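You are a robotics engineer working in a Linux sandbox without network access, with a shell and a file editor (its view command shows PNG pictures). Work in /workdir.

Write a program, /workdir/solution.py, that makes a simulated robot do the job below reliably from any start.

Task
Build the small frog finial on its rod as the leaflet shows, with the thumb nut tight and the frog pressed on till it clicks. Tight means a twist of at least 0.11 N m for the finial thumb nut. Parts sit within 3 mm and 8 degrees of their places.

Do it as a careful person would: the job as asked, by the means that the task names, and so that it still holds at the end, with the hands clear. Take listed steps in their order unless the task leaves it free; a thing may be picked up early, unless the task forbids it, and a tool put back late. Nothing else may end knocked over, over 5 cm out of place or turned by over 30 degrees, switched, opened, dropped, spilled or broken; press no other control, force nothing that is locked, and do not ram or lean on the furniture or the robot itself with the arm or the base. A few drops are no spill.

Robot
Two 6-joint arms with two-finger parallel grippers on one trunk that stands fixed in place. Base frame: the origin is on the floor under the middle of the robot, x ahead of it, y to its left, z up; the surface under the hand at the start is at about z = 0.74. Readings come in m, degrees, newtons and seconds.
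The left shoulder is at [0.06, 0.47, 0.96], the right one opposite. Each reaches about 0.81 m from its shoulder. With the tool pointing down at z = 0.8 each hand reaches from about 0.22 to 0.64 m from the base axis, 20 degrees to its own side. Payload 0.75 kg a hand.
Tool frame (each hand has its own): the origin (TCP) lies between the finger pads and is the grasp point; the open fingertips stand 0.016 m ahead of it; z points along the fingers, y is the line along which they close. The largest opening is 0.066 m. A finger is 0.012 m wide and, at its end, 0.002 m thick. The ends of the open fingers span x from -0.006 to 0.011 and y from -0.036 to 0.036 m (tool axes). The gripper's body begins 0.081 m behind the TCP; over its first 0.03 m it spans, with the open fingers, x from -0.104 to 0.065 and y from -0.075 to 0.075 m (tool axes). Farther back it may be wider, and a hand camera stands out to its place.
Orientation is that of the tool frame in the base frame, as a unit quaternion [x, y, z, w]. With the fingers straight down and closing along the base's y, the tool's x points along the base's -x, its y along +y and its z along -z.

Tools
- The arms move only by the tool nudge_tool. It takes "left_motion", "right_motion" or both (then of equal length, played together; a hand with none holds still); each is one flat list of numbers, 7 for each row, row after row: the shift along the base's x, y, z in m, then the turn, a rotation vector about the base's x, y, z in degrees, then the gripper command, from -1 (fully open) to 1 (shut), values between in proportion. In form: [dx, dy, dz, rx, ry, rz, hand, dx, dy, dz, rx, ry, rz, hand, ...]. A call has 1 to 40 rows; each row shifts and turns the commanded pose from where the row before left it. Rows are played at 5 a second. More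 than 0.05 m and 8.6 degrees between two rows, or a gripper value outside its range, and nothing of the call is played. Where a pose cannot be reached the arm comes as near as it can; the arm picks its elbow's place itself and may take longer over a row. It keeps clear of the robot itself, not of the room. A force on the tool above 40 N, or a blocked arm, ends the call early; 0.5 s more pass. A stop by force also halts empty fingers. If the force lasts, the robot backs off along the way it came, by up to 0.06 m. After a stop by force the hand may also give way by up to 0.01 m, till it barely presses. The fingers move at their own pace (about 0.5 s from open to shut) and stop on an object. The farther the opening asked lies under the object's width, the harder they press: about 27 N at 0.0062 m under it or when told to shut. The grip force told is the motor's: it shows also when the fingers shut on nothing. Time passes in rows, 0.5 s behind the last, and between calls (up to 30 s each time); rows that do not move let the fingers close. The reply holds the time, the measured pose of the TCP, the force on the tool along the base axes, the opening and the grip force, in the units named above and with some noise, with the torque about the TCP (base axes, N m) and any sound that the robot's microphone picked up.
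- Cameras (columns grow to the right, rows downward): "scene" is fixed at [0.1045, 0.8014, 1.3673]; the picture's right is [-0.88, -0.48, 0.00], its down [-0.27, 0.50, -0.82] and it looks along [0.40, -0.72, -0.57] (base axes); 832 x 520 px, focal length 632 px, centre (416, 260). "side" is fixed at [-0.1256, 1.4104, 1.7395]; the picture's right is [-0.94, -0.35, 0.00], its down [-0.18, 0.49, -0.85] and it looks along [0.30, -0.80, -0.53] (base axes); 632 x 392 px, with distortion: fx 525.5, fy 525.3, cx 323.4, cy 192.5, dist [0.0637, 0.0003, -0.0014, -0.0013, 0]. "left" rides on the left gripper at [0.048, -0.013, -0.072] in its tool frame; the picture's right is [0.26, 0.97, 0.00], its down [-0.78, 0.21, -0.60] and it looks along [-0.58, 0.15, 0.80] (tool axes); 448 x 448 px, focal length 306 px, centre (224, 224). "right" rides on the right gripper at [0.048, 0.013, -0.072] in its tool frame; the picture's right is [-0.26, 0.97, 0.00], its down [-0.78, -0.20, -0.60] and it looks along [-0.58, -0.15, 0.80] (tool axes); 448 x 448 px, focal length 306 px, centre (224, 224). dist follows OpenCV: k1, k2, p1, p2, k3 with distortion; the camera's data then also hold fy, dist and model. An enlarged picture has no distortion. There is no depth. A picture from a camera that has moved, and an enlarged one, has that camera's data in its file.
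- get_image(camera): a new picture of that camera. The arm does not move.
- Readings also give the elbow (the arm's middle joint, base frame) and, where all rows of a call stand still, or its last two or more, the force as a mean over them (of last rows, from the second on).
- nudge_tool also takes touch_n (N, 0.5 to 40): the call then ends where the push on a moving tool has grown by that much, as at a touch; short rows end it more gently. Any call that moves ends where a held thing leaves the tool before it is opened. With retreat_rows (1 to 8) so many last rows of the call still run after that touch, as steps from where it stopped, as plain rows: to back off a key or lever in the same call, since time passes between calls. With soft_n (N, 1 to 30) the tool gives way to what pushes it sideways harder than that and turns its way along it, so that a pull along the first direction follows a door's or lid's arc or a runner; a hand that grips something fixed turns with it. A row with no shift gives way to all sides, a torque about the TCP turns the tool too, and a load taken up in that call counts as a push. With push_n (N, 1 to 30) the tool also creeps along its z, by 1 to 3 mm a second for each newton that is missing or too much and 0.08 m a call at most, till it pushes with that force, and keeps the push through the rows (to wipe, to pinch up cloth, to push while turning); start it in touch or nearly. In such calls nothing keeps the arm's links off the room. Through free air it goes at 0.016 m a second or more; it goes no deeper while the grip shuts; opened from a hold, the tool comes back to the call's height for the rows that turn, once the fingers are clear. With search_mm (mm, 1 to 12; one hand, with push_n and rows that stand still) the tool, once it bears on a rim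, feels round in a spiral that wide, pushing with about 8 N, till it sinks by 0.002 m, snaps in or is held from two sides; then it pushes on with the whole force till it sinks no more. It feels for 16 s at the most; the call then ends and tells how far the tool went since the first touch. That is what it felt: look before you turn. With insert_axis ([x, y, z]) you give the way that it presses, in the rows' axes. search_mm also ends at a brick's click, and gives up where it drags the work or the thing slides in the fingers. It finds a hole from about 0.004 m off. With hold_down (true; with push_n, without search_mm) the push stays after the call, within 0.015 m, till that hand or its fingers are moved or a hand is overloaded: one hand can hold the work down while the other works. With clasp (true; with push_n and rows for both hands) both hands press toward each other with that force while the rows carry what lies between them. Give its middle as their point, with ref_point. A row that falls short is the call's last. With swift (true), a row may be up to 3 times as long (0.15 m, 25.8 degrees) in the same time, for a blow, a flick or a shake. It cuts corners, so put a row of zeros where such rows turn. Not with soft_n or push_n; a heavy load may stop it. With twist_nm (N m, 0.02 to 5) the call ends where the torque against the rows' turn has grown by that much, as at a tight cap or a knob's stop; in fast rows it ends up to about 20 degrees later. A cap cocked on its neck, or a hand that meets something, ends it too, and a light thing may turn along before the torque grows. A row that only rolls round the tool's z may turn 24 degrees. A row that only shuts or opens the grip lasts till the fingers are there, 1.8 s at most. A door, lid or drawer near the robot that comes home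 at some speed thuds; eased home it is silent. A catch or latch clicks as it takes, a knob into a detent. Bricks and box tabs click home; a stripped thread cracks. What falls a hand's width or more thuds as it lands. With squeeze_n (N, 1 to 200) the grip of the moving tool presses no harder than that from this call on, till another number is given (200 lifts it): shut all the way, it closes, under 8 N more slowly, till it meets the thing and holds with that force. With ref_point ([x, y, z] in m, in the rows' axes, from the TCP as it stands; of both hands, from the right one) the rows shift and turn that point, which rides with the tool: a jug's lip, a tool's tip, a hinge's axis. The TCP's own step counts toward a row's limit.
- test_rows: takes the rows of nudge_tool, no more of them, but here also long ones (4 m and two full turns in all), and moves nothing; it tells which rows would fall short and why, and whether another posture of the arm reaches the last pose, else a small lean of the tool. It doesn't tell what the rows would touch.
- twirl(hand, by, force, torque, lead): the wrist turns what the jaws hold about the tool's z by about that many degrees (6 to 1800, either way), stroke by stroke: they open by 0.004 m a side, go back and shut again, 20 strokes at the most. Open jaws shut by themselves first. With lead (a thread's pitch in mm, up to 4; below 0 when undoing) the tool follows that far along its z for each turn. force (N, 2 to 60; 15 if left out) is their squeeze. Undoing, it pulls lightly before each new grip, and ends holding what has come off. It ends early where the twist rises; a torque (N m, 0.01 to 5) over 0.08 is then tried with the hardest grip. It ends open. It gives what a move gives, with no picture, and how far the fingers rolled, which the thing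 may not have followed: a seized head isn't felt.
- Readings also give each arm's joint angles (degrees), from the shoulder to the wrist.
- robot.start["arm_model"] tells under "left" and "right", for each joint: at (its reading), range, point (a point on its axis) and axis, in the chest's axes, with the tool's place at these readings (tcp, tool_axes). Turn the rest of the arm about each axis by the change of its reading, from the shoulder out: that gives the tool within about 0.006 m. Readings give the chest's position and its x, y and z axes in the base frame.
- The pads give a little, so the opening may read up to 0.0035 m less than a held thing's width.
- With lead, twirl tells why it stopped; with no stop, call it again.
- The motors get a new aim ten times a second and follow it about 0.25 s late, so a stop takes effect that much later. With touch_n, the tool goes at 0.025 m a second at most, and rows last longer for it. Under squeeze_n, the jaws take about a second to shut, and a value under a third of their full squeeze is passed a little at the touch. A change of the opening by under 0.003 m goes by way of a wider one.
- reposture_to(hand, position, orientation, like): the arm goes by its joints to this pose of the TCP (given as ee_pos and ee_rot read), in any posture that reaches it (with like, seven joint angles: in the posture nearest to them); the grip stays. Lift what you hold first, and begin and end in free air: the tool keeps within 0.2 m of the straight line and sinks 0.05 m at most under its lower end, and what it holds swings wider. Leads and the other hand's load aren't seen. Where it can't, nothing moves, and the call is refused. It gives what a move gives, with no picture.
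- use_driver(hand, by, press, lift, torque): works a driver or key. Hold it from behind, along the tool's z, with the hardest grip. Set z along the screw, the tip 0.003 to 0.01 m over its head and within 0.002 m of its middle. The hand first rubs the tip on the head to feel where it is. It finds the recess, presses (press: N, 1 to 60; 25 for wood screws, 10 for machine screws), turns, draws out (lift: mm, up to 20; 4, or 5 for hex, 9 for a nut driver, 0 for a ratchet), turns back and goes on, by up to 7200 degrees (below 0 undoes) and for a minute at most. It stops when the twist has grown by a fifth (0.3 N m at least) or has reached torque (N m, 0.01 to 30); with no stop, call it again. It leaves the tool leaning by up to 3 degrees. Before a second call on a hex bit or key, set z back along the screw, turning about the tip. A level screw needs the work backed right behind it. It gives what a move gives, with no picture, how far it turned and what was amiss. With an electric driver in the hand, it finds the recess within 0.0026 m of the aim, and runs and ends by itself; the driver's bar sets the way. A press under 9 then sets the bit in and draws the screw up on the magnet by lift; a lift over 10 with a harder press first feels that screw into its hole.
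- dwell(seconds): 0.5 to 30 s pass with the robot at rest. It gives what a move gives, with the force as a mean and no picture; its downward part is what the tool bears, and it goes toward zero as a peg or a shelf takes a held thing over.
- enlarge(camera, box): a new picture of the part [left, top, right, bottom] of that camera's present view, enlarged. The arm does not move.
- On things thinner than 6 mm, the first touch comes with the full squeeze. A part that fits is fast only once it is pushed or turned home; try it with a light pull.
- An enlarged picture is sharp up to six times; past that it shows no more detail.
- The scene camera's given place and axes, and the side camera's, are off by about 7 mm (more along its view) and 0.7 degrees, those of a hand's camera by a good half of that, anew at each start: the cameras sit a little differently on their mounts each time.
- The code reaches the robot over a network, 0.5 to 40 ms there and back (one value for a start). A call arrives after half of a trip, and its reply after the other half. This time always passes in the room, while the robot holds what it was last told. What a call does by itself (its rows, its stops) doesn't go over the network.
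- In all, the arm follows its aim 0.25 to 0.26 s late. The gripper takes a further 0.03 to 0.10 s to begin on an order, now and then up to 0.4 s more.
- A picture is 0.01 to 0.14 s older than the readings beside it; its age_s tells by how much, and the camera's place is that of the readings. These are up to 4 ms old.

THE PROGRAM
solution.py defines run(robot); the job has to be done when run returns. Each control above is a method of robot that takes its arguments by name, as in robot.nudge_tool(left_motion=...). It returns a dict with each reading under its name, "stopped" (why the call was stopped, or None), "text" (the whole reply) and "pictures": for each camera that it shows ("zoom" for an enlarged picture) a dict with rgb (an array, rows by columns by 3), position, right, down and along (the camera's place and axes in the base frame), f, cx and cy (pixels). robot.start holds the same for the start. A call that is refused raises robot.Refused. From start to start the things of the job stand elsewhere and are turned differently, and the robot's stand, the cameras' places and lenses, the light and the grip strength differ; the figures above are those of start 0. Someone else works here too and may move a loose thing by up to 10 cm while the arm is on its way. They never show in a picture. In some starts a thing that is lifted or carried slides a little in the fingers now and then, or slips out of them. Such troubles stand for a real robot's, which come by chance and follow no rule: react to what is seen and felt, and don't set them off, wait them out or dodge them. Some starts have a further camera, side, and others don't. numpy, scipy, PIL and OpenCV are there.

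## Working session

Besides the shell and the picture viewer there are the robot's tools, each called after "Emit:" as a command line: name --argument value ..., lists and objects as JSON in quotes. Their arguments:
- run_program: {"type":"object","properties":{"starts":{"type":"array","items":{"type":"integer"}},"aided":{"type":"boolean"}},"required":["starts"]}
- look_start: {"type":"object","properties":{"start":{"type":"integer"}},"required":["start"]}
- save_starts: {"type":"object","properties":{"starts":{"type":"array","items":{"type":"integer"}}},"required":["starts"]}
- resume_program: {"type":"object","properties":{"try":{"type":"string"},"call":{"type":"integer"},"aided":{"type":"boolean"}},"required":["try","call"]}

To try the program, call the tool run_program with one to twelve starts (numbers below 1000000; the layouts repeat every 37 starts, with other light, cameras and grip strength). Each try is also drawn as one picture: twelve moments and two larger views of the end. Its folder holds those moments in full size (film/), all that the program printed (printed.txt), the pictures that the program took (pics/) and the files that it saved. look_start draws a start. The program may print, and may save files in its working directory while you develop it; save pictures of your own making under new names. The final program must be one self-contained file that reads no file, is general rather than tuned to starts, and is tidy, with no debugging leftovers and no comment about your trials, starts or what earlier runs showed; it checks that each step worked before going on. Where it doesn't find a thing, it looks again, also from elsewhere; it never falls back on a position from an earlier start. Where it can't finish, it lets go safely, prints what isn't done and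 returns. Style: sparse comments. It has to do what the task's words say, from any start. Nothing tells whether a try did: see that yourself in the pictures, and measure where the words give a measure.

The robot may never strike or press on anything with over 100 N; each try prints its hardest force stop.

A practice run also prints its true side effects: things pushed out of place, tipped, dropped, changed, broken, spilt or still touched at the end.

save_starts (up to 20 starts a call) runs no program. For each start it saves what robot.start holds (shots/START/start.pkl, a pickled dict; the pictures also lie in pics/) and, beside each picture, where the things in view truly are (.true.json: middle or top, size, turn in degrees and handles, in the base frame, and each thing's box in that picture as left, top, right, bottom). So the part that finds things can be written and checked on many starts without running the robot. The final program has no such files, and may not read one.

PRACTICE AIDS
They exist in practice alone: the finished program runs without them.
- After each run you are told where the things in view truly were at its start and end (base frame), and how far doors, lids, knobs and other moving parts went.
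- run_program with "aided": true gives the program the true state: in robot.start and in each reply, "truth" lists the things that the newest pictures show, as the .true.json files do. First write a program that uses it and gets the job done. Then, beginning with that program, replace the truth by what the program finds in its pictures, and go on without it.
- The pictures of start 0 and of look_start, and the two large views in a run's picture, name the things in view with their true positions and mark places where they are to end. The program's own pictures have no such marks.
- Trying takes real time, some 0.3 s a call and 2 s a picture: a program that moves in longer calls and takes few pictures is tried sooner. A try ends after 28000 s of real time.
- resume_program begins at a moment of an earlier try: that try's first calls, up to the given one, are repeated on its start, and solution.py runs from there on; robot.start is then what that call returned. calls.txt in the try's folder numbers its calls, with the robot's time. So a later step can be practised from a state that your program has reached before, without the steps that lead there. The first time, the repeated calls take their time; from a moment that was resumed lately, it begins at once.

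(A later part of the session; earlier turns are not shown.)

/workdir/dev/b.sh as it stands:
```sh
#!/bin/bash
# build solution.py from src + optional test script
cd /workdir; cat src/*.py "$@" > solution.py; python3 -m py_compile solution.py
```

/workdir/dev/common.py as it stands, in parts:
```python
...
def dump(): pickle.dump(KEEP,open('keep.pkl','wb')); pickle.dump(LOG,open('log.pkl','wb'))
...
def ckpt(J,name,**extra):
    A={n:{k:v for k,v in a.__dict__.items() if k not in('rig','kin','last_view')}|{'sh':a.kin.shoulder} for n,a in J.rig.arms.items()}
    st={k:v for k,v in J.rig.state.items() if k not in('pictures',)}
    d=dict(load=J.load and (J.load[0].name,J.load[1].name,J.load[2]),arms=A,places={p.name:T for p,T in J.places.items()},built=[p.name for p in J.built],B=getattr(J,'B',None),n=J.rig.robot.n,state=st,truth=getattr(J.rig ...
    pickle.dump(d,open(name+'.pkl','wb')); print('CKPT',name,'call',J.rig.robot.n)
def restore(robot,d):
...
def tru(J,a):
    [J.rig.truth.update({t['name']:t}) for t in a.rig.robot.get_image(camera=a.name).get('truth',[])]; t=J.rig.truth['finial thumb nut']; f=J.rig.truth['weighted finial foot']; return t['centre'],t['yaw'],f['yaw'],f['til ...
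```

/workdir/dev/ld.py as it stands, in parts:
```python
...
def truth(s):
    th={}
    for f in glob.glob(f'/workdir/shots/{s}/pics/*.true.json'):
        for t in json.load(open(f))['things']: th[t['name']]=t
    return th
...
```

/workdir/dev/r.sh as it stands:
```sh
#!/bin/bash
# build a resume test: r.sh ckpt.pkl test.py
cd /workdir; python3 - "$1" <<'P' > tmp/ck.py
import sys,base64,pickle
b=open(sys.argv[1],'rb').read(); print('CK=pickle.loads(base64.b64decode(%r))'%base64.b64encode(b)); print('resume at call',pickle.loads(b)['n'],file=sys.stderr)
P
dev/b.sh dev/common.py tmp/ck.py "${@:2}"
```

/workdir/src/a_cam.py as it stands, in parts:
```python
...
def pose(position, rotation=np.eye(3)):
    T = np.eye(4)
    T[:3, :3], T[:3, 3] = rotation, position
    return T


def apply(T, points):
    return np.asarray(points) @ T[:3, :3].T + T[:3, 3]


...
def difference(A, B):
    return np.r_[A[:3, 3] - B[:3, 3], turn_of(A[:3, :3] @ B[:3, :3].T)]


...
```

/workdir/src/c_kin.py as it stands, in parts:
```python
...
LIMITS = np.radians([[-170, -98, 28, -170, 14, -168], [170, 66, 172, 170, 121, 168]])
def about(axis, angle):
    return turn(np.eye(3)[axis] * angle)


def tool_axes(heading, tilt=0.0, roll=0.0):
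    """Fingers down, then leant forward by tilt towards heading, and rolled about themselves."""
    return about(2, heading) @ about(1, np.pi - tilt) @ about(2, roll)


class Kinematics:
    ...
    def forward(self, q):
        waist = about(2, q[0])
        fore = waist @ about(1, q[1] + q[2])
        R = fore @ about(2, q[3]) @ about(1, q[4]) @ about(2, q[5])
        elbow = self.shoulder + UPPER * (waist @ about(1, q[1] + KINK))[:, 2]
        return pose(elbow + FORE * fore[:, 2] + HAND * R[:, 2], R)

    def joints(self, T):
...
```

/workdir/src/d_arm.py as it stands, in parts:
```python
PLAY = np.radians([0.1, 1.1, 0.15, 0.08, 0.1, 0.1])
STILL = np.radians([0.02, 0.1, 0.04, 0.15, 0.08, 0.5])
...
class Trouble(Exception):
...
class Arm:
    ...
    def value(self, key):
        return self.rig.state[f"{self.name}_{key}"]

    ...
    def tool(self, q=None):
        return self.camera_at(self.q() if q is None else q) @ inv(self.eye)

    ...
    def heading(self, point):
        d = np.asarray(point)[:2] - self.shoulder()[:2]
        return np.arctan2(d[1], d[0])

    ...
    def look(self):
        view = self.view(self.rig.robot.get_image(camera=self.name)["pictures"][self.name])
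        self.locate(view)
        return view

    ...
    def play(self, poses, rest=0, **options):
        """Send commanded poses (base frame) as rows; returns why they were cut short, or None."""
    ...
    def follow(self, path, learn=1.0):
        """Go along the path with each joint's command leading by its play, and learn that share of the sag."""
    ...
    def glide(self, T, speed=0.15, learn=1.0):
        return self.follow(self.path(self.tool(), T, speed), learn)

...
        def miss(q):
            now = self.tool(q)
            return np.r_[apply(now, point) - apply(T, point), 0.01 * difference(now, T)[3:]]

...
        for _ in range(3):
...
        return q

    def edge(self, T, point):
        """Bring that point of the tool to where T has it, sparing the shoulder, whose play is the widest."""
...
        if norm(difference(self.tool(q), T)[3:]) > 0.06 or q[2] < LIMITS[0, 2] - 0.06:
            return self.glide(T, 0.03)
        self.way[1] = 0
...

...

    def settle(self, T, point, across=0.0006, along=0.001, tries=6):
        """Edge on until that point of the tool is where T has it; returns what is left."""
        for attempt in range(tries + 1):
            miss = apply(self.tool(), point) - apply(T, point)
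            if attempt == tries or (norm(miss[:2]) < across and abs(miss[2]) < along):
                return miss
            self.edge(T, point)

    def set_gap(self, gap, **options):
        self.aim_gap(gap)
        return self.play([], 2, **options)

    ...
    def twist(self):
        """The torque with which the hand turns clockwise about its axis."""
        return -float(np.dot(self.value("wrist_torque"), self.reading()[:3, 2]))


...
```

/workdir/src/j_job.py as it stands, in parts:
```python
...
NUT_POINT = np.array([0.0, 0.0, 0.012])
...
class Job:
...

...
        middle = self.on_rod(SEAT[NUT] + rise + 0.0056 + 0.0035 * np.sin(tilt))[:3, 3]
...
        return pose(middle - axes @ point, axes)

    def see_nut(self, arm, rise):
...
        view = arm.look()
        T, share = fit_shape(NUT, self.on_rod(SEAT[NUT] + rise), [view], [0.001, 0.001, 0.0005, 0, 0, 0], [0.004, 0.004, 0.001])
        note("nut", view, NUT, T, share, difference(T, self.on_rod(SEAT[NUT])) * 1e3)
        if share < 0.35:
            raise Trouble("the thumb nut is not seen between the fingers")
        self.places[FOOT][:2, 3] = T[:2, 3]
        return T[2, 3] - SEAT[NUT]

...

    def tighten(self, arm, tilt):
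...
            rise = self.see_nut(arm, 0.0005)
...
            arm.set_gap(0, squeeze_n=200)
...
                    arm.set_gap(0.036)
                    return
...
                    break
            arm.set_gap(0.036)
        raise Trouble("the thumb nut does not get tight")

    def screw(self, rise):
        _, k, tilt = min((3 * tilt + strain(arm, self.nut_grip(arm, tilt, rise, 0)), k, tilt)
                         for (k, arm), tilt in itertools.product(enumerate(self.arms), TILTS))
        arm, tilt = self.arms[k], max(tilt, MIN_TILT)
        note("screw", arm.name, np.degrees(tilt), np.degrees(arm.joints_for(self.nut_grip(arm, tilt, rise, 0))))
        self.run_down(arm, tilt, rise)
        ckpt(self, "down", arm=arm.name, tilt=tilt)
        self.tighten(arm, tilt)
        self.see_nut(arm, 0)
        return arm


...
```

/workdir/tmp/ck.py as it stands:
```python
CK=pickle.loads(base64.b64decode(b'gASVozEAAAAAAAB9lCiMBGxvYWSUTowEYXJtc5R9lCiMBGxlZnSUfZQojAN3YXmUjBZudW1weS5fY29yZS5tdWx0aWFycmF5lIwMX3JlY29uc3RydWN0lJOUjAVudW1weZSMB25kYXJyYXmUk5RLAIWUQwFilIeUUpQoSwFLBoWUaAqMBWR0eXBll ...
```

```bash
cd /workdir; cut -c1-235 runs/029_start8/printed.txt | sed 's/ None \[\]//; s/ t [0-9.]* tcp/ tcp/; s/ M \[[^]]*\]//; s/  */ /g' | head -150
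```

```text
screw right 27.5 [43.93 48.57 43.38 -1.43 60.44 4.25]
nut [0 fix [-0.5 -0.1 0.5]] 0.6779 [-0.78 -0.64 7.41 0. -0. -0. ]
stroke 0 [-0.27 0.09 -1.81] 0.039 tcp [ 77.49 -6.98 923.09] lag [ -2.32 -1.46 -21.26] F [5.6, 7.3, 2.1] gap 0.0272 12.2
stroke 1 [ 0.06 -0.81 1.53] 0.135 tcp [ 77.49 -7.27 926.77] lag [ -2.32 -1.76 -17.56] F [-1.8, -0.2, 0.2] gap 0.0265 12.7
stroke 2 [-0.23 -0.27 0.12] 0.116 tcp [ 77.8 -7.22 926.15] lag [ -0.38 -3.97 -20.46] F [4.9, 3.7, 2.4] gap 0.0271 11.9
nut [1 NOFIX [-0.5 1.1 -1.3]] 0.5976 [-0.13 0.38 7.87 0. -0. 0. ]
stroke 3 [ 0.67 0.13 -0.3 ] 0.081 tcp [ 76.71 -6.87 922.06] lag [ -1.02 -3.23 -18.8 ] F [2.9, 3.3, -0.4] gap 0.0269 11.5
stroke 4 [-0.53 0.19 -0.65] 0.077 tcp [ 77.34 -7.48 924.18] lag [ -1.85 -2.3 -18.45] F [5.4, 5.2, 4.1] gap 0.027 11.9
stroke 5 [0.35 0.15 0.64] 0.063 tcp [ 77.74 -6.92 922.92] lag [ -1.35 -1.38 -18.16] F [3.4, 4.2, 0.8] gap 0.0269 12.1
nut [2 fix [ 0.1 0.4 -1.3]] 0.7188 [ 0.17 -0.59 7.6 0. -0. 0. ]
stroke 6 [-0.2 0.26 -1.31] 0.071 tcp [ 77.17 -7.58 923.34] lag [ -2.1 -1.43 -19.08] F [3.6, 3.4, 1.6] gap 0.0269 12.8
stroke 7 [0.52 0.49 0.26] 0.082 tcp [ 77.28 -7.31 922.51] lag [ -0.23 -3.39 -18.96] F [3.6, 4.2, 4.7] gap 0.0268 14.0
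stroke 8 [-0.42 0.83 1.2 ] 0.117 tcp [ 77.89 -7.33 925.5 ] lag [ -1.51 -2.16 -17.77] F [3.5, 4.6, 2.4] gap 0.0269 12.1
nut [3 fix [-0.2 -0.1 0.2]] 0.7039 [-0.01 0.02 6.88 -0. 0. 0. ]
stroke 9 [-0.28 0.17 -1.3 ] 0.086 tcp [ 76.78 -7.82 923.11] lag [ -0.26 -3.89 -19.41] F [2.9, 3.6, 3.3] gap 0.0271 11.3
stroke 10 [-0.57 -0.14 0.35] 0.116 tcp [ 77.09 -8.03 924.11] lag [ -1.37 -2.06 -17.29] F [3.0, 4.5, 3.3] gap 0.0267 12.2
stroke 11 [0. 0.67 0.52] 0.071 tcp [ 76.98 -7.56 922.66] lag [ -1.72 -1.7 -18.38] F [4.6, 4.4, 1.5] gap 0.0268 11.5
nut [4 NOFIX [-1.2 1.4 -0.9]] 0.6896 [ 0.22 0.11 6.98 -0. -0. 0. ]
stroke 12 [-0.6 -0.78 -1.22] 0.115 tcp [ 76.69 -7.97 924.06] lag [ -2.72 -2.22 -20.48] F [3.9, 4.9, 2.2] gap 0.0266 12.1
stroke 13 [-0.08 -0.81 0.62] 0.111 tcp [ 78.91 -7.17 926.32] lag [ -1.21 -2.66 -20.01] F [6.0, 5.5, 2.1] gap 0.0268 12.0
stroke 14 [ 0.82 -0.07 1.81] 0.121 tcp [ 78.43 -7.22 924.67] lag [ -1.72 -2.09 -19.72] F [3.9, 4.8, 2.0] gap 0.0269 12.1
nut [5 NOFIX [-0.5 0.4 0.1]] 0.7381 [-0.08 -0.1 6.12 -0. -0. 0. ]
stroke 15 [0.67 0.09 1.45] 0.114 tcp [ 78.03 -7.82 926.87] lag [ -2.12 -2.69 -17.52] F [3.3, 2.8, 4.3] gap 0.0266 12.1
stroke 16 [0.82 0.01 0.51] 0.129 tcp [ 78.48 -7.16 924.95] lag [ -1.4 -2.4 -15.48] F [3.1, 3.5, 3.6] gap 0.0266 11.6
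stroke 17 [-0.38 0.66 -0.05] 0.059 tcp [ 78.28 -7.16 925.35] lag [ -1.6 -2.4 -15.08] F [2.2, 2.4, 5.0] gap 0.0266 11.3
nut [6 NOFIX [-0.7 0.4 -0.8]] 0.6548 [ 0.49 0.44 6.28 0. -0. 0. ]
stroke 18 [ 0.36 -0.54 0.78] 0.100 tcp [ 76.61 -7.91 921.66] lag [ -1.84 -1.9 -14.29] F [3.5, 3.9, 5.5] gap 0.0271 13.0
stroke 19 [-0.07 0.38 0.07] 0.160 tcp [ 79.11 -7.09 924.93] lag [ -0.88 -2.93 -15.78] F [3.0, 2.9, 2.5] gap 0.0273 14.2
stroke 20 [-0.57 0.27 -0.17] 0.142 tcp [ 78.12 -7.52 923.03] lag [ -1.23 -2.44 -15.38] F [1.8, 2.5, 0.0] gap 0.0267 12.7
nut [7 fix [ 0. -0.1 -0.1]] 0.7235 [-0.35 -0.35 5.42 0. -0. 0. ]
stroke 21 [-0.68 0.21 -1.16] 0.124 tcp [ 78.16 -7.42 922.66] lag [ -1.33 -2.24 -15.78] F [2.8, 3.7, 2.8] gap 0.0269 12.8
stroke 22 [-0.7 0.34 0.81] 0.094 tcp [ 78.15 -7.61 924.45] lag [ -1.33 -2.44 -13.98] F [2.4, 0.7, 1.6] gap 0.0267 11.4
stroke 23 [-0.56 -0.61 0.53] 0.090 tcp [ 76.45 -7.95 921.15] lag [ -2.38 -1.04 -14.58] F [3.8, 4.7, 2.1] gap 0.0267 11.2
nut [8 NOFIX [-0.9 0.1 -2. ]] 0.685 [ 0.61 1.07 6.51 0. -0. 0. ]
stroke 24 [-0.49 -0.75 -0.73] 0.106 tcp [ 79.87 -6.93 924.31] lag [ 0.72 -4.23 -14.93] F [3.5, 3.8, 1.8] gap 0.0267 10.9
stroke 25 [ 0.05 -0.01 0.05] 0.092 tcp [ 78.87 -6.94 921.52] lag [ -1.48 -1.98 -15.26] F [2.3, 2.9, 1.7] gap 0.0274 11.7
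stroke 26 [ 0.13 -0.48 -0.58] 0.113 tcp [ 79.66 -7.12 926.22] lag [ 0.73 -4.3 -13.23] F [3.1, 2.7, 2.8] gap 0.0264 11.4
nut [9 NOFIX [-0.9 0.6 0.1]] 0.7163 [-0.59 -1.01 5.09 -0. -0. -0. ]
stroke 27 [ 0.13 0.15 -1.01] 0.117 tcp [ 77.37 -7.56 920.24] lag [ -2.27 -1.61 -14.23] F [1.9, 3.8, 0.9] gap 0.0271 11.5
stroke 28 [-0. -0.54 -0.06] 0.124 tcp [ 78.17 -7.75 923.73] lag [ -1.67 -1.95 -12.93] F [0.5, 1.9, 5.7] gap 0.0265 12.4
stroke 29 [-0.31 0.07 1.41] 0.064 tcp [ 78.47 -7.64 924.72] lag [ -1.37 -1.85 -11.93] F [1.6, 3.2, 6.6] gap 0.0264 12.3
nut [10 NOFIX [-1.1 1. -0. ]] 0.7343 [ 0.09 -0.17 4.62 -0. -0. 0. ]
stroke 30 [-0.47 0. 1.14] 0.076 tcp [ 78.99 -7.85 927.7 ] lag [-0.87 -2.05 -8.93] F [2.3, 3.9, 7.8] gap 0.0261 11.5
stroke 31 [ 0.68 -0.36 0.13] 0.111 tcp [ 77.8 -7.51 921.31] lag [ -1.7 -1.62 -13.15] F [-0.7, 1.1, 0.4] gap 0.0268 11.8
stroke 32 [ 0.37 0.28 -0.78] 0.107 tcp [ 77.82 -7.43 920.11] lag [ 0.04 -3.31 -12.75] F [1.1, 0.8, 4.2] gap 0.0268 13.5
nut [11 fix [-0.2 0.1 -0. ]] 0.7248 [ 0.16 0.32 4.33 0. -0. -0. ]
stroke 33 [0.27 0.58 1.34] 0.139 tcp [ 78.87 -7.15 922.24] lag [ -1.08 -1.3 -10.74] F [0.4, 0.9, 4.5] gap 0.0266 13.0
stroke 34 [-0.39 -0.17 -1.32] 0.102 tcp [ 78.47 -7.36 921.75] lag [ -1.48 -1.5 -11.24] F [2.8, 3.6, 3.7] gap 0.0266 13.3
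stroke 35 [-0.11 -0.75 -1.06] 0.039 tcp [ 78.57 -7.16 922.15] lag [ -1.53 -1.24 -11.47] F [-0.1, 0.6, 4.1] gap 0.0268 12.9
nut [12 fix [-0.1 -0.4 -0.2]] 0.7338 [ 0.04 -0.2 3.9 0. -0. 0. ]
stroke 36 [-0.53 -0.76 -1.04] 0.093 tcp [ 77.59 -7.53 921.9 ] lag [ -2.46 -2.09 -12.31] F [-1.2, 0.0, 0.7] gap 0.027 13.4
stroke 37 [-0.11 -0.26 0. ] 0.122 tcp [ 78.89 -7.4 924.01] lag [ -1.16 -1.99 -10.21] F [1.5, 1.0, 3.2] gap 0.0267 12.2
stroke 38 [-0.24 -0.07 0.95] 0.086 tcp [ 78.48 -7.13 922.86] lag [ -1.56 -1.69 -11.31] F [3.7, 4.4, 2.8] gap 0.0268 12.0
nut [13 NOFIX [-0.3 0.4 -0.1]] 0.7376 [-0.29 0.24 3.54 -0. -0. 0. ]
stroke 39 [ 0.03 -0.08 0.82] 0.054 tcp [ 78.89 -7.31 924.88] lag [-1.16 -1.89 -9.31] F [1.3, 1.0, 7.6] gap 0.0264 12.2
stroke 40 [ 0.43 0.22 -1.51] 0.024 tcp [ 77.41 -7.38 918.15] lag [-1.31 -1.61 -9.54] F [3.8, 2.9, 5.4] gap 0.0265 12.3
stroke 41 [-0.82 0.26 0.71] 0.052 tcp [ 77.51 -7.19 919.06] lag [-1.55 -1.22 -9.11] F [-0.1, 0.6, 3.2] gap 0.027 12.8
nut [14 NOFIX [-0.4 0.5 0.2]] 0.7388 [ 0.35 -0.3 3.15 -0. -0. 0. ]
stroke 42 [0.94 0.27 0.45] 0.156 tcp [ 78.61 -7.07 920.77] lag [ -0.26 -2.88 -11.12] F [2.2, 2.3, 2.4] gap 0.0267 12.5
stroke 43 [-0.37 -0.04 -0.95] 0.181 tcp [ 77.71 -7.18 919.26] lag [ -2.17 -1.2 -12.23] F [0.4, 1.2, 1.7] gap 0.027 12.7
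stroke 44 [ 0.19 -0.47 -0.22] 0.115 tcp [ 77.91 -7.49 920.73] lag [ -0.56 -3.21 -11.19] F [1.3, 2.2, 2.9] gap 0.0269 12.3
nut [15 NOFIX [-1. 0.7 0. ]] 0.7287 [-0.09 0.63 3.3 -0. -0. -0. ]
stroke 45 [0.49 0.77 0.77] 0.099 tcp [ 77.22 -7.49 919.25] lag [ -1.6 -1.13 -10.27] F [0.8, 2.7, 3.2] gap 0.0268 12.3
stroke 46 [-0.47 0.37 0.74] 0.107 tcp [ 78.32 -6.8 919.53] lag [ 0.5 -3.1 -10.3] F [3.2, 2.5, 4.1] gap 0.0269 13.0
stroke 47 [-0.14 -0.44 0.18] 0.127 tcp [ 78.13 -7.01 919.72] lag [ 0.34 -2.9 -9.28] F [2.8, 1.9, 3.4] gap 0.0269 12.5
nut [16 NOFIX [-0.9 1.1 0.7]] 0.7151 [-0.18 -0.64 2.45 -0. -0. -0. ]
stroke 48 [0.23 0.13 0.43] 0.054 tcp [ 77.72 -7.4 920.04] lag [ -1.92 -1.54 -10.08] F [1.8, 2.9, 4.3] gap 0.0265 12.5
stroke 49 [-0.17 0.1 -0.43] 0.083 tcp [ 77.93 -7.29 919.66] lag [ -1.72 -1.44 -10.48] F [2.5, 2.6, 6.1] gap 0.0266 12.9
stroke 50 [-0.29 -0.12 0.81] 0.110 tcp [ 78.24 -7.51 920.53] lag [-1.42 -1.64 -9.58] F [-1.0, 0.3, 5.2] gap 0.0268 13.4
nut [17 NOFIX [-1.1 0.5 -0.9]] 0.7123 [ 0.89 0.86 3.26 0. -0. 0. ]
stroke 51 [ 0.09 0.41 -0.62] 0.088 tcp [ 78.45 -6.67 918.53] lag [ -1.84 -1.85 -13.49] F [4.0, 4.0, 1.6] gap 0.0275 12.3
stroke 52 [-0.56 -0.33 0.11] 0.098 tcp [ 79.45 -6.25 919.43] lag [ -1.05 -1.42 -14.54] F [4.0, 4.7, 1.6] gap 0.0269 12.8
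stroke 53 [-0.68 -0.14 -0.74] 0.101 tcp [ 79.35 -6.55 921.41] lag [ -1.49 -1.91 -12.34] F [4.0, 4.7, 5.0] gap 0.0264 12.7
nut [18 NOFIX [-1.1 0.4 -0.1]] 0.7179 [-0.51 -0.77 2.53 0. -0. 0. ]
stroke 54 [-0.05 0.64 -0.22] 0.113 tcp [ 79.86 -6.56 922.4 ] lag [ -0.99 -1.91 -11.34] F [1.6, 1.2, 3.2] gap 0.0265 11.0
stroke 55 [ 0.29 0.77 -0.95] 0.067 tcp [ 78.36 -7.08 919.12] lag [ -1.62 -1.64 -14.35] F [3.3, 4.3, 5.3] gap 0.0268 11.1
stroke 56 [-0.26 -0.05 0.69] 0.154 tcp [ 78.67 -7.39 924.41] lag [-1.32 -1.94 -9.05] F [2.0, 2.2, 5.7] gap 0.0261 12.5
nut [19 NOFIX [-1. 1.1 -1.2]] 0.7022 [ 0.23 0.29 2.54 0. -0. 0. ]
stroke 57 [ 0.14 -0.65 -0.42] 0.083 tcp [ 77.89 -7.04 918. ] lag [ -1.81 -1.15 -14.44] F [3.9, 4.4, 4.8] gap 0.027 11.4
stroke 58 [-0.36 -0.56 0.73] 0.098 tcp [ 78.89 -7.13 920.59] lag [ 0.21 -3.98 -14.02] F [4.3, 3.5, 5.5] gap 0.0268 11.8
stroke 59 [-0.82 -0.55 -0.79] 0.094 tcp [ 78.81 -7.33 919.83] lag [ -1.48 -2.17 -15.11] F [2.6, 3.6, 5.6] gap 0.0271 11.7
nut [20 NOFIX [ 0.1 -0.3 -2.8]] 0.717 [ 0.37 0.49 3.49 0. -0. 0. ]
stroke 60 [-0.29 -0.64 0.7 ] 0.111 tcp [ 78.6 -7.44 922.52] lag [ -1.75 -2.38 -14.63] F [0.4, 2.0, 3.4] gap 0.0263 11.7
stroke 61 [-1.03 -0.19 -2.2 ] 0.134 tcp [ 79.12 -6.94 920.16] lag [ -1.87 -1.92 -15.89] F [1.0, 1.7, 1.4] gap 0.0267 11.9
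stroke 62 [0.91 0.3 1.58] 0.148 tcp [ 78.93 -6.89 917.54] lag [ -1.79 -1.74 -13.07] F [3.1, 3.3, 2.4] gap 0.0276 13.3
nut [21 NOFIX [-1.1 0.9 -0.2]] 0.7239 [-0.56 -1.07 1.36 -0. 0. -0. ]
stroke 63 [-0.13 0.41 -1.41] 0.141 tcp [ 78.13 -7.38 917.46] lag [ -1.78 -1.35 -12.14] F [1.9, 3.1, 4.5] gap 0.0269 11.5
CKPT down call 640
nut [22 fix [ 0.8 -0.4 0.3]] 0.7481 [ 0.27 0.57 0.75 0. 0. -0. ]
step 0 0 [ 0.22 0.64 -0.04] 0.019 ([0.542, -0.016, 0.907], -54.0, -106.0, 0, 38.0) tcp [ 79.27 -5.73 919.51] lag [ -0.44 -3.32 -13.63] F [2.7, 2.3, 1.0] gap 0.0259 26.3
step 0 1 [ 0.22 0.64 -0.04] 0.106 ([0.542, -0.016, 0.907], -59.0, -106.0, 0, 38.0) tcp [ 79.37 -5.98 919.41] lag [ -0.34 -3.62 -13.73] F [0.4, 0.4, -0.5] gap 0.0251 26.4
step 0 2 [ 0.22 0.64 -0.04] 0.218 ([0.542, -0.016, 0.907], -63.0, -106.0, 0, 38.0) tcp [ 79.57 -6.04 918.91] lag [ -0.14 -3.72 -14.23] F [3.0, 3.4, 3.4] gap 0.0254 26.4
step 0 3 [ 0.22 0.64 -0.04] 0.207 ([0.542, -0.016, 0.907], -68.0, -106.0, 0, 38.0) tcp [ 79.58 -6.49 919.02] lag [ -0.14 -4.22 -14.13] F [-0.8, -0.2, 0.2] gap 0.0254 25.8
nut [23 fix [-0.2 0.2 -0.1]] 0.7267 [ 0.14 0.55 0.67 0. -0. -0. ]
CKPT tight call 655
```

```bash
cd /workdir; python3 - <<'E'
p='src/d_arm.py'; s=open(p).read()
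a=s.index("    def edge("); b=s.index("    def settle(")
s=s[:a]+'''    def solve(self, T, point, joints):
        """Joint angles that have that point of the tool where T has it, changing only those joints."""
        def miss(q):
            now = self.tool(q)
            return np.r_[apply(now, point) - apply(T, point), 0.01 * difference(now, T)[3:]]

        q, free = self.q(), np.eye(6)[joints]
        for _ in range(3):
            J = np.array([(miss(q + 1e-5 * e) - miss(q)) / 1e-5 for e in free]).T
            q = q - np.linalg.lstsq(J, miss(q), rcond=None)[0] @ free
        return q

    def edge(self, T, point):
        """Bring that point of the tool to where T has it, sparing the shoulder, whose play is the widest."""
        q = self.solve(T, point, [0, 2, 4, 5])
        if norm(difference(self.tool(q), T)[3:]) > 0.06 or q[2] < LIMITS[0, 2] - 0.06:
            return self.glide(T, 0.03)
        self.way[1] = 0
        rows = 3 + int(norm(apply(self.tool(), point) - apply(T, point)) / 0.004)
        return self.follow(np.linspace(self.q(), q, rows), 0.6)

    def swing(self, angle, point):
        """Turn the command a little about the upright through that point of the tool."""
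        pivot = apply(self.tool(), point)
        goal = pose(pivot, about(2, angle)) @ pose(-pivot) @ self.tool()
        step = self.solve(goal, point, [0, 2, 3, 4, 5]) - self.q()
        way = np.where(np.abs(step) > STILL, np.sign(step), self.way)
        step, self.way = step + (way - self.way) * PLAY, way
        return self.play([self.kin.forward(self.kin.joints(self.command) + step)])

'''+s[b:]
open(p,'w').write(s)
p='src/j_job.py'; s=open(p).read()
s=s.replace('''    def nut_grip(self, arm, tilt, rise, roll, point=NUT_POINT):''','''    def nut_grip(self, arm, tilt, rise, roll=0.0, swing=0.0, point=NUT_POINT):''')
s=s.replace("axes = tool_axes(arm.heading(middle), tilt, roll)","axes = tool_axes(arm.heading(middle) + swing, tilt, roll)")
s=s.replace('''    def see_nut(self, arm, rise):
        view = arm.look()''','''    def see_nut(self, arm, rise):
        arm.play([], 2)
        view = arm.look()''')
a=s.index("    def tighten("); b=s.index("    def screw(")
s=s[:a]+'''    def tighten(self, arm, tilt):
        """Turn on about the rod, in small steps with the full grip, until the twist is well over the one asked."""
        point, twists = NUT_POINT + [0.003, 0, 0], [0.0]
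        for stroke in range(24):
            arm.glide(self.nut_grip(arm, tilt, 0.0005, 0, 0.27, point), 0.03)
            rise = self.see_nut(arm, 0.0005)
            miss = arm.settle(self.nut_grip(arm, tilt, 0, 0, 0.27, point), point, across=0.0008, along=0.0013)
            arm.set_gap(0, squeeze_n=200)
            gripped = apply(arm.tool(), point)
            for step in range(6):
                arm.swing(-0.09, point)
                twists.append(arm.twist() / np.cos(tilt))
                print(f"step {stroke} {step} {miss * 1e3} {twists[-1]:.3f} {tru(self, arm)}", (apply(arm.tool(), point) - gripped) * 1e3, arm.value("wrist_force"), arm.value("finger_gap"))
                if np.mean(twists[-2:]) > TIGHT or abs(self.rig.truth['weighted finial foot']['yaw'] - FY) > 6:
                    arm.set_gap(0.036)
                    return
                if norm((apply(arm.tool(), point) - gripped)[:2]) > 0.003:
                    break
            arm.set_gap(0.036)
        raise Trouble("the thumb nut does not get tight")

'''+s[b:]
open(p,'w').write(s)
E
cat > tmp/t12.py <<'E'
TIGHT=.45
def run(robot):
  global FY
  J,X=restore(robot,CK); a=J.rig.arms[X['arm']]; FY=tru(J,a)[2]
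  try:
    J.tighten(a,X['tilt']); J.see_nut(a,0); ckpt(J,'tight',arm=a.name)
  finally: dump()
E
dev/r.sh runs/029_start8/down.pkl tmp/t12.py
```

```text
resume at call 640
```

Emit:
resume_program --try "029_start8" --call 640 --aided true

```text
start 8: the program ran to its end; ended at 998 s after 185 calls; force stops 0; side effects: none; picture: runs/030_start8/film.png
truly, at the start (base frame, m): weighted finial foot middle [0.54, -0.017, 0.841], turned -106.0 degrees; plinth disc middle [0.344, -0.016, 0.755], turned -41.0 degrees; waisted spool middle [0.445, 0.097, 0.764], turned 154.0 degrees; bead ring middle [0.52, 0.299, 0.754], turned -79.0 degrees; flared cup middle [0.318, -0.133, 0.757], turned -1.0 degrees; finial ball middle [0.539, 0.205, 0.774], turned 15.0 degrees; neck collar middle [0.607, -0.207, 0.756], turned 26.0 degrees; lily pad middle [0.373, 0.311, 0.753], turned 103.0 degrees; finial thumb nut middle [0.3, 0.207, 0.754], turned -41.0 degrees; little frog middle [0.459, -0.206, 0.768], turned 37.0 degrees; finial project board middle [0.459, -0.011, 0.744], turned -91.0 degrees
truly, at the end (base frame, m): weighted finial foot middle [0.544, -0.018, 0.841], turned -115.0 degrees; plinth disc middle [0.544, -0.018, 0.775], turned -38.0 degrees; waisted spool middle [0.544, -0.019, 0.796], turned 131.0 degrees; bead ring middle [0.544, -0.019, 0.816], turned -13.0 degrees; flared cup middle [0.544, -0.018, 0.829], turned -177.0 degrees; finial ball middle [0.544, -0.019, 0.862], turned -50.0 degrees; neck collar middle [0.544, -0.018, 0.894], turned 19.0 degrees; lily pad middle [0.374, 0.312, 0.753], turned 103.0 degrees; finial thumb nut middle [0.544, -0.018, 0.906], turned 108.0 degrees; little frog middle [0.46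, -0.205, 0.768], turned 37.0 degrees; finial project board middle [0.46, -0.01, 0.744], turned -91.0 degrees; finial leaflet middle [0.778, -0.019, 0.873], turned -93.0 degrees
.2] 0.025
step 6 2 [-0.    0.13  0.3 ] 0.351 ([0.543, -0.016, 0.906], 123.0, -111.0, 0, 28.0) [ 0.61 -0.67  0.04] [0.9, -1.5, 0.6] 0.0257
step 6 3 [-0.    0.13  0.3 ] 0.428 ([0.543, -0.016, 0.906], 119.0, -111.0, 0, 27.0) [ 0.44 -0.64 -0.18] [-2.4, -2.4, -1.9] 0.0257
step 6 4 [-0.    0.13  0.3 ] 0.278 ([0.543, -0.016, 0.906], 118.0, -111.0, 0, 27.0) [ 0.39 -0.48 -0.24] [5.3, 3.9, 0.5] 0.0258
step 6 5 [-0.    0.13  0.3 ] 0.234 ([0.543, -0.016, 0.906], 117.0, -111.0, 0, 26.0) [ 1.    0.19 -0.25] [5.3, 4.2, 2.4] 0.0261
nut [7 fix [-0.1 -0.1  0. ]] 0.7245 [ 0.8  -1.1   0.34  0.   -0.   -0.  ]
step 7 0 [-0.29 -0.2  -0.97] 0.181 ([0.543, -0.017, 0.906], 117.0, -112.0, 0, 26.0) [ 0.8   0.56 -0.22] [1.4, 1.1, 4.2] 0.0261
step 7 1 [-0.29 -0.2  -0.97] 0.123 ([0.543, -0.017, 0.906], 116.0, -112.0, 0, 25.0) [ 0.77  0.73 -0.44] [-1.2, -1.6, 0.7] 0.0257
step 7 2 [-0.29 -0.2  -0.97] 0.177 ([0.543, -0.017, 0.906], 116.0, -112.0, 0, 25.0) [ 0.75  0.88 -0.6 ] [1.1, 1.5, 0.7] 0.0254
step 7 3 [-0.29 -0.2  -0.97] 0.393 ([0.543, -0.017, 0.906], 116.0, -112.0, 0, 25.0) [ 0.98  1.38 -0.95] [4.4, 4.4, 2.2] 0.0254
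step 7 4 [-0.29 -0.2  -0.97] 0.403 ([0.543, -0.017, 0.906], 114.0, -112.0, 0, 24.0) [ 0.76  1.24 -0.84] [-0.7, -0.9, 0.8] 0.0254
step 7 5 [-0.29 -0.2  -0.97] 0.300 ([0.543, -0.017, 0.906], 112.0, -112.0, 0, 23.0) [ 1.34  1.09 -1.11] [7.4, 7.2, 4.6] 0.0259
nut [8 fix [-0.2  0.1 -0. ]] 0.7119 [ 0.57 -0.83  0.43 -0.   -0.   -0.  ]
step 8 0 [-0.08  0.63 -0.81] 0.189 ([0.544, -0.017, 0.906], 112.0, -112.0, 0, 23.0) [ 0.19  0.17 -0.4 ] [0.6, -0.3, 8.4] 0.0261
step 8 1 [-0.08  0.63 -0.81] 0.191 ([0.543, -0.017, 0.906], 112.0, -112.0, 0, 23.0) [ 0.19  0.52 -0.73] [-1.2, -0.3, 2.5] 0.0261
step 8 2 [-0.08  0.63 -0.81] 0.050 ([0.544, -0.017, 0.906], 112.0, -112.0, 0, 23.0) [ 0.28  0.65 -1.13] [3.4, 2.5, 8.2] 0.0259
step 8 3 [-0.08  0.63 -0.81] 0.138 ([0.544, -0.017, 0.906], 112.0, -112.0, 0, 23.0) [ 0.81  1.25 -1.24] [4.8, 3.0, 7.4] 0.0254
step 8 4 [-0.08  0.63 -0.81] 0.398 ([0.543, -0.017, 0.906], 111.0, -112.0, 0, 22.0) [ 0.41  0.91 -1.03] [2.3, 1.9, 1.3] 0.0254
step 8 5 [-0.08  0.63 -0.81] 0.286 ([0.543, -0.017, 0.906], 110.0, -112.0, 0, 22.0) [ 0.7   1.12 -1.32] [5.8, 5.1, 7.8] 0.0259
nut [9 fix [ 0.  -0.3 -0.2]] 0.7352 [-0.07  0.06  0.48 -0.   -0.    0.  ]
step 9 0 [-0.24  0.11  0.84] 0.062 ([0.544, -0.019, 0.907], 108.0, -114.0, 0, 19.0) [-0.17 -2.16  0.64] [-5.9, -6.2, -7.2] 0.0257
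nut [10 fix [-0.3  0.1  0.2]] 0.7215 [ 1.18 -1.04  0.23  0.   -0.   -0.  ]
CKPT tight call 825
```

```bash
cd /workdir; cut -c1-235 runs/030_start8/printed.txt | sed 's/  */ /g' | head -120
```

```text
nut [0 fix [ 0.1 -0.2 0.1]] 0.6975 [0.37 0.58 0.87 0. 0. 0. ]
step 0 0 [0.64 0.37 0.51] 0.027 ([0.543, -0.016, 0.907], -54.0, -106.0, 0, 38.0) [0.27 0.5 0.21] [2.5, 2.0, 5.7] 0.0251
step 0 1 [0.64 0.37 0.51] 0.030 ([0.542, -0.016, 0.907], -59.0, -106.0, 0, 38.0) [-0.03 0.36 -0.01] [4.7, 4.3, 5.0] 0.0251
step 0 2 [0.64 0.37 0.51] 0.062 ([0.542, -0.016, 0.907], -65.0, -106.0, 0, 38.0) [-0.23 0.54 -0.02] [-2.0, -2.8, -0.9] 0.0251
step 0 3 [0.64 0.37 0.51] -0.012 ([0.542, -0.016, 0.907], -70.0, -106.0, 0, 38.0) [-0.17 0.71 -0.04] [1.6, 2.5, 0.5] 0.0251
step 0 4 [0.64 0.37 0.51] -0.028 ([0.542, -0.016, 0.907], -75.0, -106.0, 0, 38.0) [-0.05 0.72 -0.02] [2.3, 2.7, 0.2] 0.0251
step 0 5 [0.64 0.37 0.51] 0.007 ([0.542, -0.016, 0.907], -80.0, -106.0, 0, 38.0) [-0.45 0.39 0.29] [0.3, -0.1, -1.0] 0.0251
nut [1 fix [-0. -0.1 -0.5]] 0.7157 [ 0.04 0.06 0.88 0. -0. 0. ]
step 1 0 [-0.24 0.01 -0.02] 0.086 ([0.542, -0.016, 0.907], -84.0, -106.0, 0, 38.0) [ 0.38 0.41 -0.19] [3.7, 2.6, 0.3] 0.0253
step 1 1 [-0.24 0.01 -0.02] 0.000 ([0.542, -0.016, 0.907], -89.0, -106.0, 0, 38.0) [ 0.15 0.55 -0.02] [0.4, 1.4, -0.4] 0.0253
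step 1 2 [-0.24 0.01 -0.02] 0.009 ([0.542, -0.016, 0.907], -95.0, -106.0, 0, 38.0) [ 0.18 0.82 -0.05] [5.0, 5.4, 1.0] 0.0253
step 1 3 [-0.24 0.01 -0.02] -0.018 ([0.542, -0.016, 0.907], -100.0, -106.0, 0, 38.0) [-0.27 0.79 0.15] [0.1, 0.6, -2.8] 0.0253
step 1 4 [-0.24 0.01 -0.02] -0.026 ([0.542, -0.016, 0.907], -105.0, -106.0, 0, 38.0) [-0.05 0.98 -0.05] [6.0, 5.7, -0.5] 0.0253
step 1 5 [-0.24 0.01 -0.02] -0.012 ([0.542, -0.016, 0.907], -110.0, -106.0, 0, 38.0) [-0.35 0.9 0.09] [0.7, 0.8, -2.2] 0.0253
nut [2 fix [-0.2 0.1 -0.2]] 0.7071 [-0.1 -0.12 0.75 0. -0. -0. ]
step 2 0 [-0.18 -0.27 -1.1 ] 0.012 ([0.542, -0.016, 0.907], -114.0, -106.0, 0, 38.0) [ 0.14 0.26 -0.11] [-3.3, -4.8, 5.4] 0.0254
step 2 1 [-0.18 -0.27 -1.1 ] -0.024 ([0.543, -0.016, 0.907], -119.0, -106.0, 0, 38.0) [ 0.28 0.91 -0.15] [1.5, 1.8, 8.3] 0.0254
step 2 2 [-0.18 -0.27 -1.1 ] -0.064 ([0.542, -0.016, 0.907], -124.0, -106.0, 0, 38.0) [ 0.13 0.98 -0.16] [-1.9, -1.9, 6.1] 0.0254
step 2 3 [-0.18 -0.27 -1.1 ] 0.071 ([0.543, -0.016, 0.907], -129.0, -106.0, 0, 38.0) [ 0.07 1.07 -0.15] [-1.6, -1.0, 3.3] 0.0254
step 2 4 [-0.18 -0.27 -1.1 ] -0.036 ([0.542, -0.016, 0.907], -135.0, -106.0, 0, 38.0) [-0.25 0.94 -0.15] [-3.0, -2.5, -0.8] 0.0254
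step 2 5 [-0.18 -0.27 -1.1 ] -0.015 ([0.542, -0.016, 0.907], -140.0, -106.0, 0, 38.0) [ 0.1 1.28 -0.31] [2.3, 2.5, 8.3] 0.0254
nut [3 fix [-0.1 -0.2 -0. ]] 0.7219 [ 0.09 0.16 0.62 0. -0. 0. ]
step 3 0 [0.05 0.58 1.86] 0.040 ([0.542, -0.016, 0.907], -145.0, -106.0, 0, 38.0) [ 0.32 0.09 -0.42] [-3.4, -3.4, 5.9] 0.0256
step 3 1 [0.05 0.58 1.86] -0.017 ([0.542, -0.016, 0.906], -150.0, -106.0, 0, 38.0) [ 0.2 0.12 -0.45] [-3.5, -4.1, 4.9] 0.0256
step 3 2 [0.05 0.58 1.86] 0.009 ([0.542, -0.016, 0.906], -155.0, -106.0, 0, 38.0) [ 0.33 0.35 -0.44] [2.0, 1.5, 7.5] 0.0256
step 3 3 [0.05 0.58 1.86] -0.008 ([0.542, -0.016, 0.906], -160.0, -106.0, 0, 38.0) [ 0.2 0.62 -0.05] [1.4, 2.1, 6.2] 0.0256
step 3 4 [0.05 0.58 1.86] 0.012 ([0.542, -0.016, 0.906], -164.0, -106.0, 0, 38.0) [ 0.14 0.63 -0.18] [4.5, 4.5, 7.1] 0.0256
step 3 5 [0.05 0.58 1.86] -0.020 ([0.542, -0.016, 0.906], -169.0, -106.0, 0, 38.0) [ 0.27 0.74 -0.34] [4.2, 4.4, 4.7] 0.0256
nut [4 fix [-0.3 -0.1 0.1]] 0.7255 [ 0.09 -0.05 0.49 0. -0. 0. ]
step 4 0 [-0.37 -0.18 0.76] 0.058 ([0.542, -0.016, 0.906], -174.0, -106.0, 0, 38.0) [ 0.16 0.13 -0.14] [-2.9, -3.8, 2.1] 0.0253
step 4 1 [-0.37 -0.18 0.76] 0.078 ([0.542, -0.016, 0.906], -179.0, -106.0, 0, 37.0) [0.02 0.2 0.25] [-4.6, -4.0, -5.4] 0.0253
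step 4 2 [-0.37 -0.18 0.76] 0.104 ([0.542, -0.016, 0.906], 176.0, -106.0, 0, 37.0) [0.13 0.51 0.04] [-3.8, -2.8, 2.9] 0.0253
step 4 3 [-0.37 -0.18 0.76] 0.061 ([0.543, -0.016, 0.906], 171.0, -107.0, 0, 37.0) [ 0.12 0.88 -0.08] [2.6, 2.3, 3.4] 0.0253
step 4 4 [-0.37 -0.18 0.76] 0.067 ([0.543, -0.016, 0.906], 167.0, -107.0, 0, 36.0) [ 0.19 0.91 -0.15] [2.9, 4.2, 6.4] 0.0253
step 4 5 [-0.37 -0.18 0.76] 0.187 ([0.543, -0.016, 0.906], 162.0, -107.0, 0, 36.0) [ 0.17 1.04 -0.23] [2.7, 2.5, 7.1] 0.0253
nut [5 fix [ 0. -0.1 0. ]] 0.7303 [-0.04 0.03 0.53 -0. -0. 0. ]
step 5 0 [-0.08 0.44 0.91] 0.166 ([0.543, -0.016, 0.906], 158.0, -107.0, 0, 36.0) [ 0.03 0.1 -0.07] [-1.2, -1.7, 2.8] 0.0252
step 5 1 [-0.08 0.44 0.91] 0.089 ([0.543, -0.016, 0.906], 153.0, -107.0, 0, 35.0) [-0.08 -0.48 -0.13] [-0.9, -2.0, 0.6] 0.0252
step 5 2 [-0.08 0.44 0.91] 0.172 ([0.542, -0.015, 0.906], 149.0, -108.0, 0, 33.0) [-0.09 0.94 -0.02] [3.2, 3.0, 3.7] 0.0252
step 5 3 [-0.08 0.44 0.91] 0.212 ([0.542, -0.015, 0.906], 144.0, -108.0, 0, 33.0) [-0.25 1.24 -0.02] [1.2, 1.2, -1.2] 0.0251
step 5 4 [-0.08 0.44 0.91] 0.213 ([0.542, -0.015, 0.906], 139.0, -109.0, 0, 32.0) [-0.37 1.57 -0. ] [2.2, 1.0, -0.5] 0.0252
step 5 5 [-0.08 0.44 0.91] 0.193 ([0.542, -0.015, 0.906], 136.0, -109.0, 0, 31.0) [ 0.01 1.75 -0.21] [3.7, 4.2, 4.8] 0.0252
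nut [6 fix [0.2 0.3 0. ]] 0.7244 [-0.38 0.62 0.5 -0. -0. -0. ]
step 6 0 [-0. 0.13 0.3 ] 0.254 ([0.542, -0.015, 0.906], 132.0, -109.0, 0, 31.0) [-0.21 0.1 0.07] [-1.4, -0.9, -2.8] 0.025
step 6 1 [-0. 0.13 0.3 ] 0.292 ([0.543, -0.016, 0.906], 127.0, -111.0, 0, 29.0) [ 0.47 -0.95 0.05] [2.2, 2.4, 1.2] 0.025
step 6 2 [-0. 0.13 0.3 ] 0.351 ([0.543, -0.016, 0.906], 123.0, -111.0, 0, 28.0) [ 0.61 -0.67 0.04] [0.9, -1.5, 0.6] 0.0257
step 6 3 [-0. 0.13 0.3 ] 0.428 ([0.543, -0.016, 0.906], 119.0, -111.0, 0, 27.0) [ 0.44 -0.64 -0.18] [-2.4, -2.4, -1.9] 0.0257
step 6 4 [-0. 0.13 0.3 ] 0.278 ([0.543, -0.016, 0.906], 118.0, -111.0, 0, 27.0) [ 0.39 -0.48 -0.24] [5.3, 3.9, 0.5] 0.0258
step 6 5 [-0. 0.13 0.3 ] 0.234 ([0.543, -0.016, 0.906], 117.0, -111.0, 0, 26.0) [ 1. 0.19 -0.25] [5.3, 4.2, 2.4] 0.0261
nut [7 fix [-0.1 -0.1 0. ]] 0.7245 [ 0.8 -1.1 0.34 0. -0. -0. ]
step 7 0 [-0.29 -0.2 -0.97] 0.181 ([0.543, -0.017, 0.906], 117.0, -112.0, 0, 26.0) [ 0.8 0.56 -0.22] [1.4, 1.1, 4.2] 0.0261
step 7 1 [-0.29 -0.2 -0.97] 0.123 ([0.543, -0.017, 0.906], 116.0, -112.0, 0, 25.0) [ 0.77 0.73 -0.44] [-1.2, -1.6, 0.7] 0.0257
step 7 2 [-0.29 -0.2 -0.97] 0.177 ([0.543, -0.017, 0.906], 116.0, -112.0, 0, 25.0) [ 0.75 0.88 -0.6 ] [1.1, 1.5, 0.7] 0.0254
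step 7 3 [-0.29 -0.2 -0.97] 0.393 ([0.543, -0.017, 0.906], 116.0, -112.0, 0, 25.0) [ 0.98 1.38 -0.95] [4.4, 4.4, 2.2] 0.0254
step 7 4 [-0.29 -0.2 -0.97] 0.403 ([0.543, -0.017, 0.906], 114.0, -112.0, 0, 24.0) [ 0.76 1.24 -0.84] [-0.7, -0.9, 0.8] 0.0254
step 7 5 [-0.29 -0.2 -0.97] 0.300 ([0.543, -0.017, 0.906], 112.0, -112.0, 0, 23.0) [ 1.34 1.09 -1.11] [7.4, 7.2, 4.6] 0.0259
nut [8 fix [-0.2 0.1 -0. ]] 0.7119 [ 0.57 -0.83 0.43 -0. -0. -0. ]
step 8 0 [-0.08 0.63 -0.81] 0.189 ([0.544, -0.017, 0.906], 112.0, -112.0, 0, 23.0) [ 0.19 0.17 -0.4 ] [0.6, -0.3, 8.4] 0.0261
step 8 1 [-0.08 0.63 -0.81] 0.191 ([0.543, -0.017, 0.906], 112.0, -112.0, 0, 23.0) [ 0.19 0.52 -0.73] [-1.2, -0.3, 2.5] 0.0261
step 8 2 [-0.08 0.63 -0.81] 0.050 ([0.544, -0.017, 0.906], 112.0, -112.0, 0, 23.0) [ 0.28 0.65 -1.13] [3.4, 2.5, 8.2] 0.0259
step 8 3 [-0.08 0.63 -0.81] 0.138 ([0.544, -0.017, 0.906], 112.0, -112.0, 0, 23.0) [ 0.81 1.25 -1.24] [4.8, 3.0, 7.4] 0.0254
step 8 4 [-0.08 0.63 -0.81] 0.398 ([0.543, -0.017, 0.906], 111.0, -112.0, 0, 22.0) [ 0.41 0.91 -1.03] [2.3, 1.9, 1.3] 0.0254
step 8 5 [-0.08 0.63 -0.81] 0.286 ([0.543, -0.017, 0.906], 110.0, -112.0, 0, 22.0) [ 0.7 1.12 -1.32] [5.8, 5.1, 7.8] 0.0259
nut [9 fix [ 0. -0.3 -0.2]] 0.7352 [-0.07 0.06 0.48 -0. -0. 0. ]
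step 9 0 [-0.24 0.11 0.84] 0.062 ([0.544, -0.019, 0.907], 108.0, -114.0, 0, 19.0) [-0.17 -2.16 0.64] [-5.9, -6.2, -7.2] 0.0257
nut [10 fix [-0.3 0.1 0.2]] 0.7215 [ 1.18 -1.04 0.23 0. -0. -0. ]
CKPT tight call 825
```

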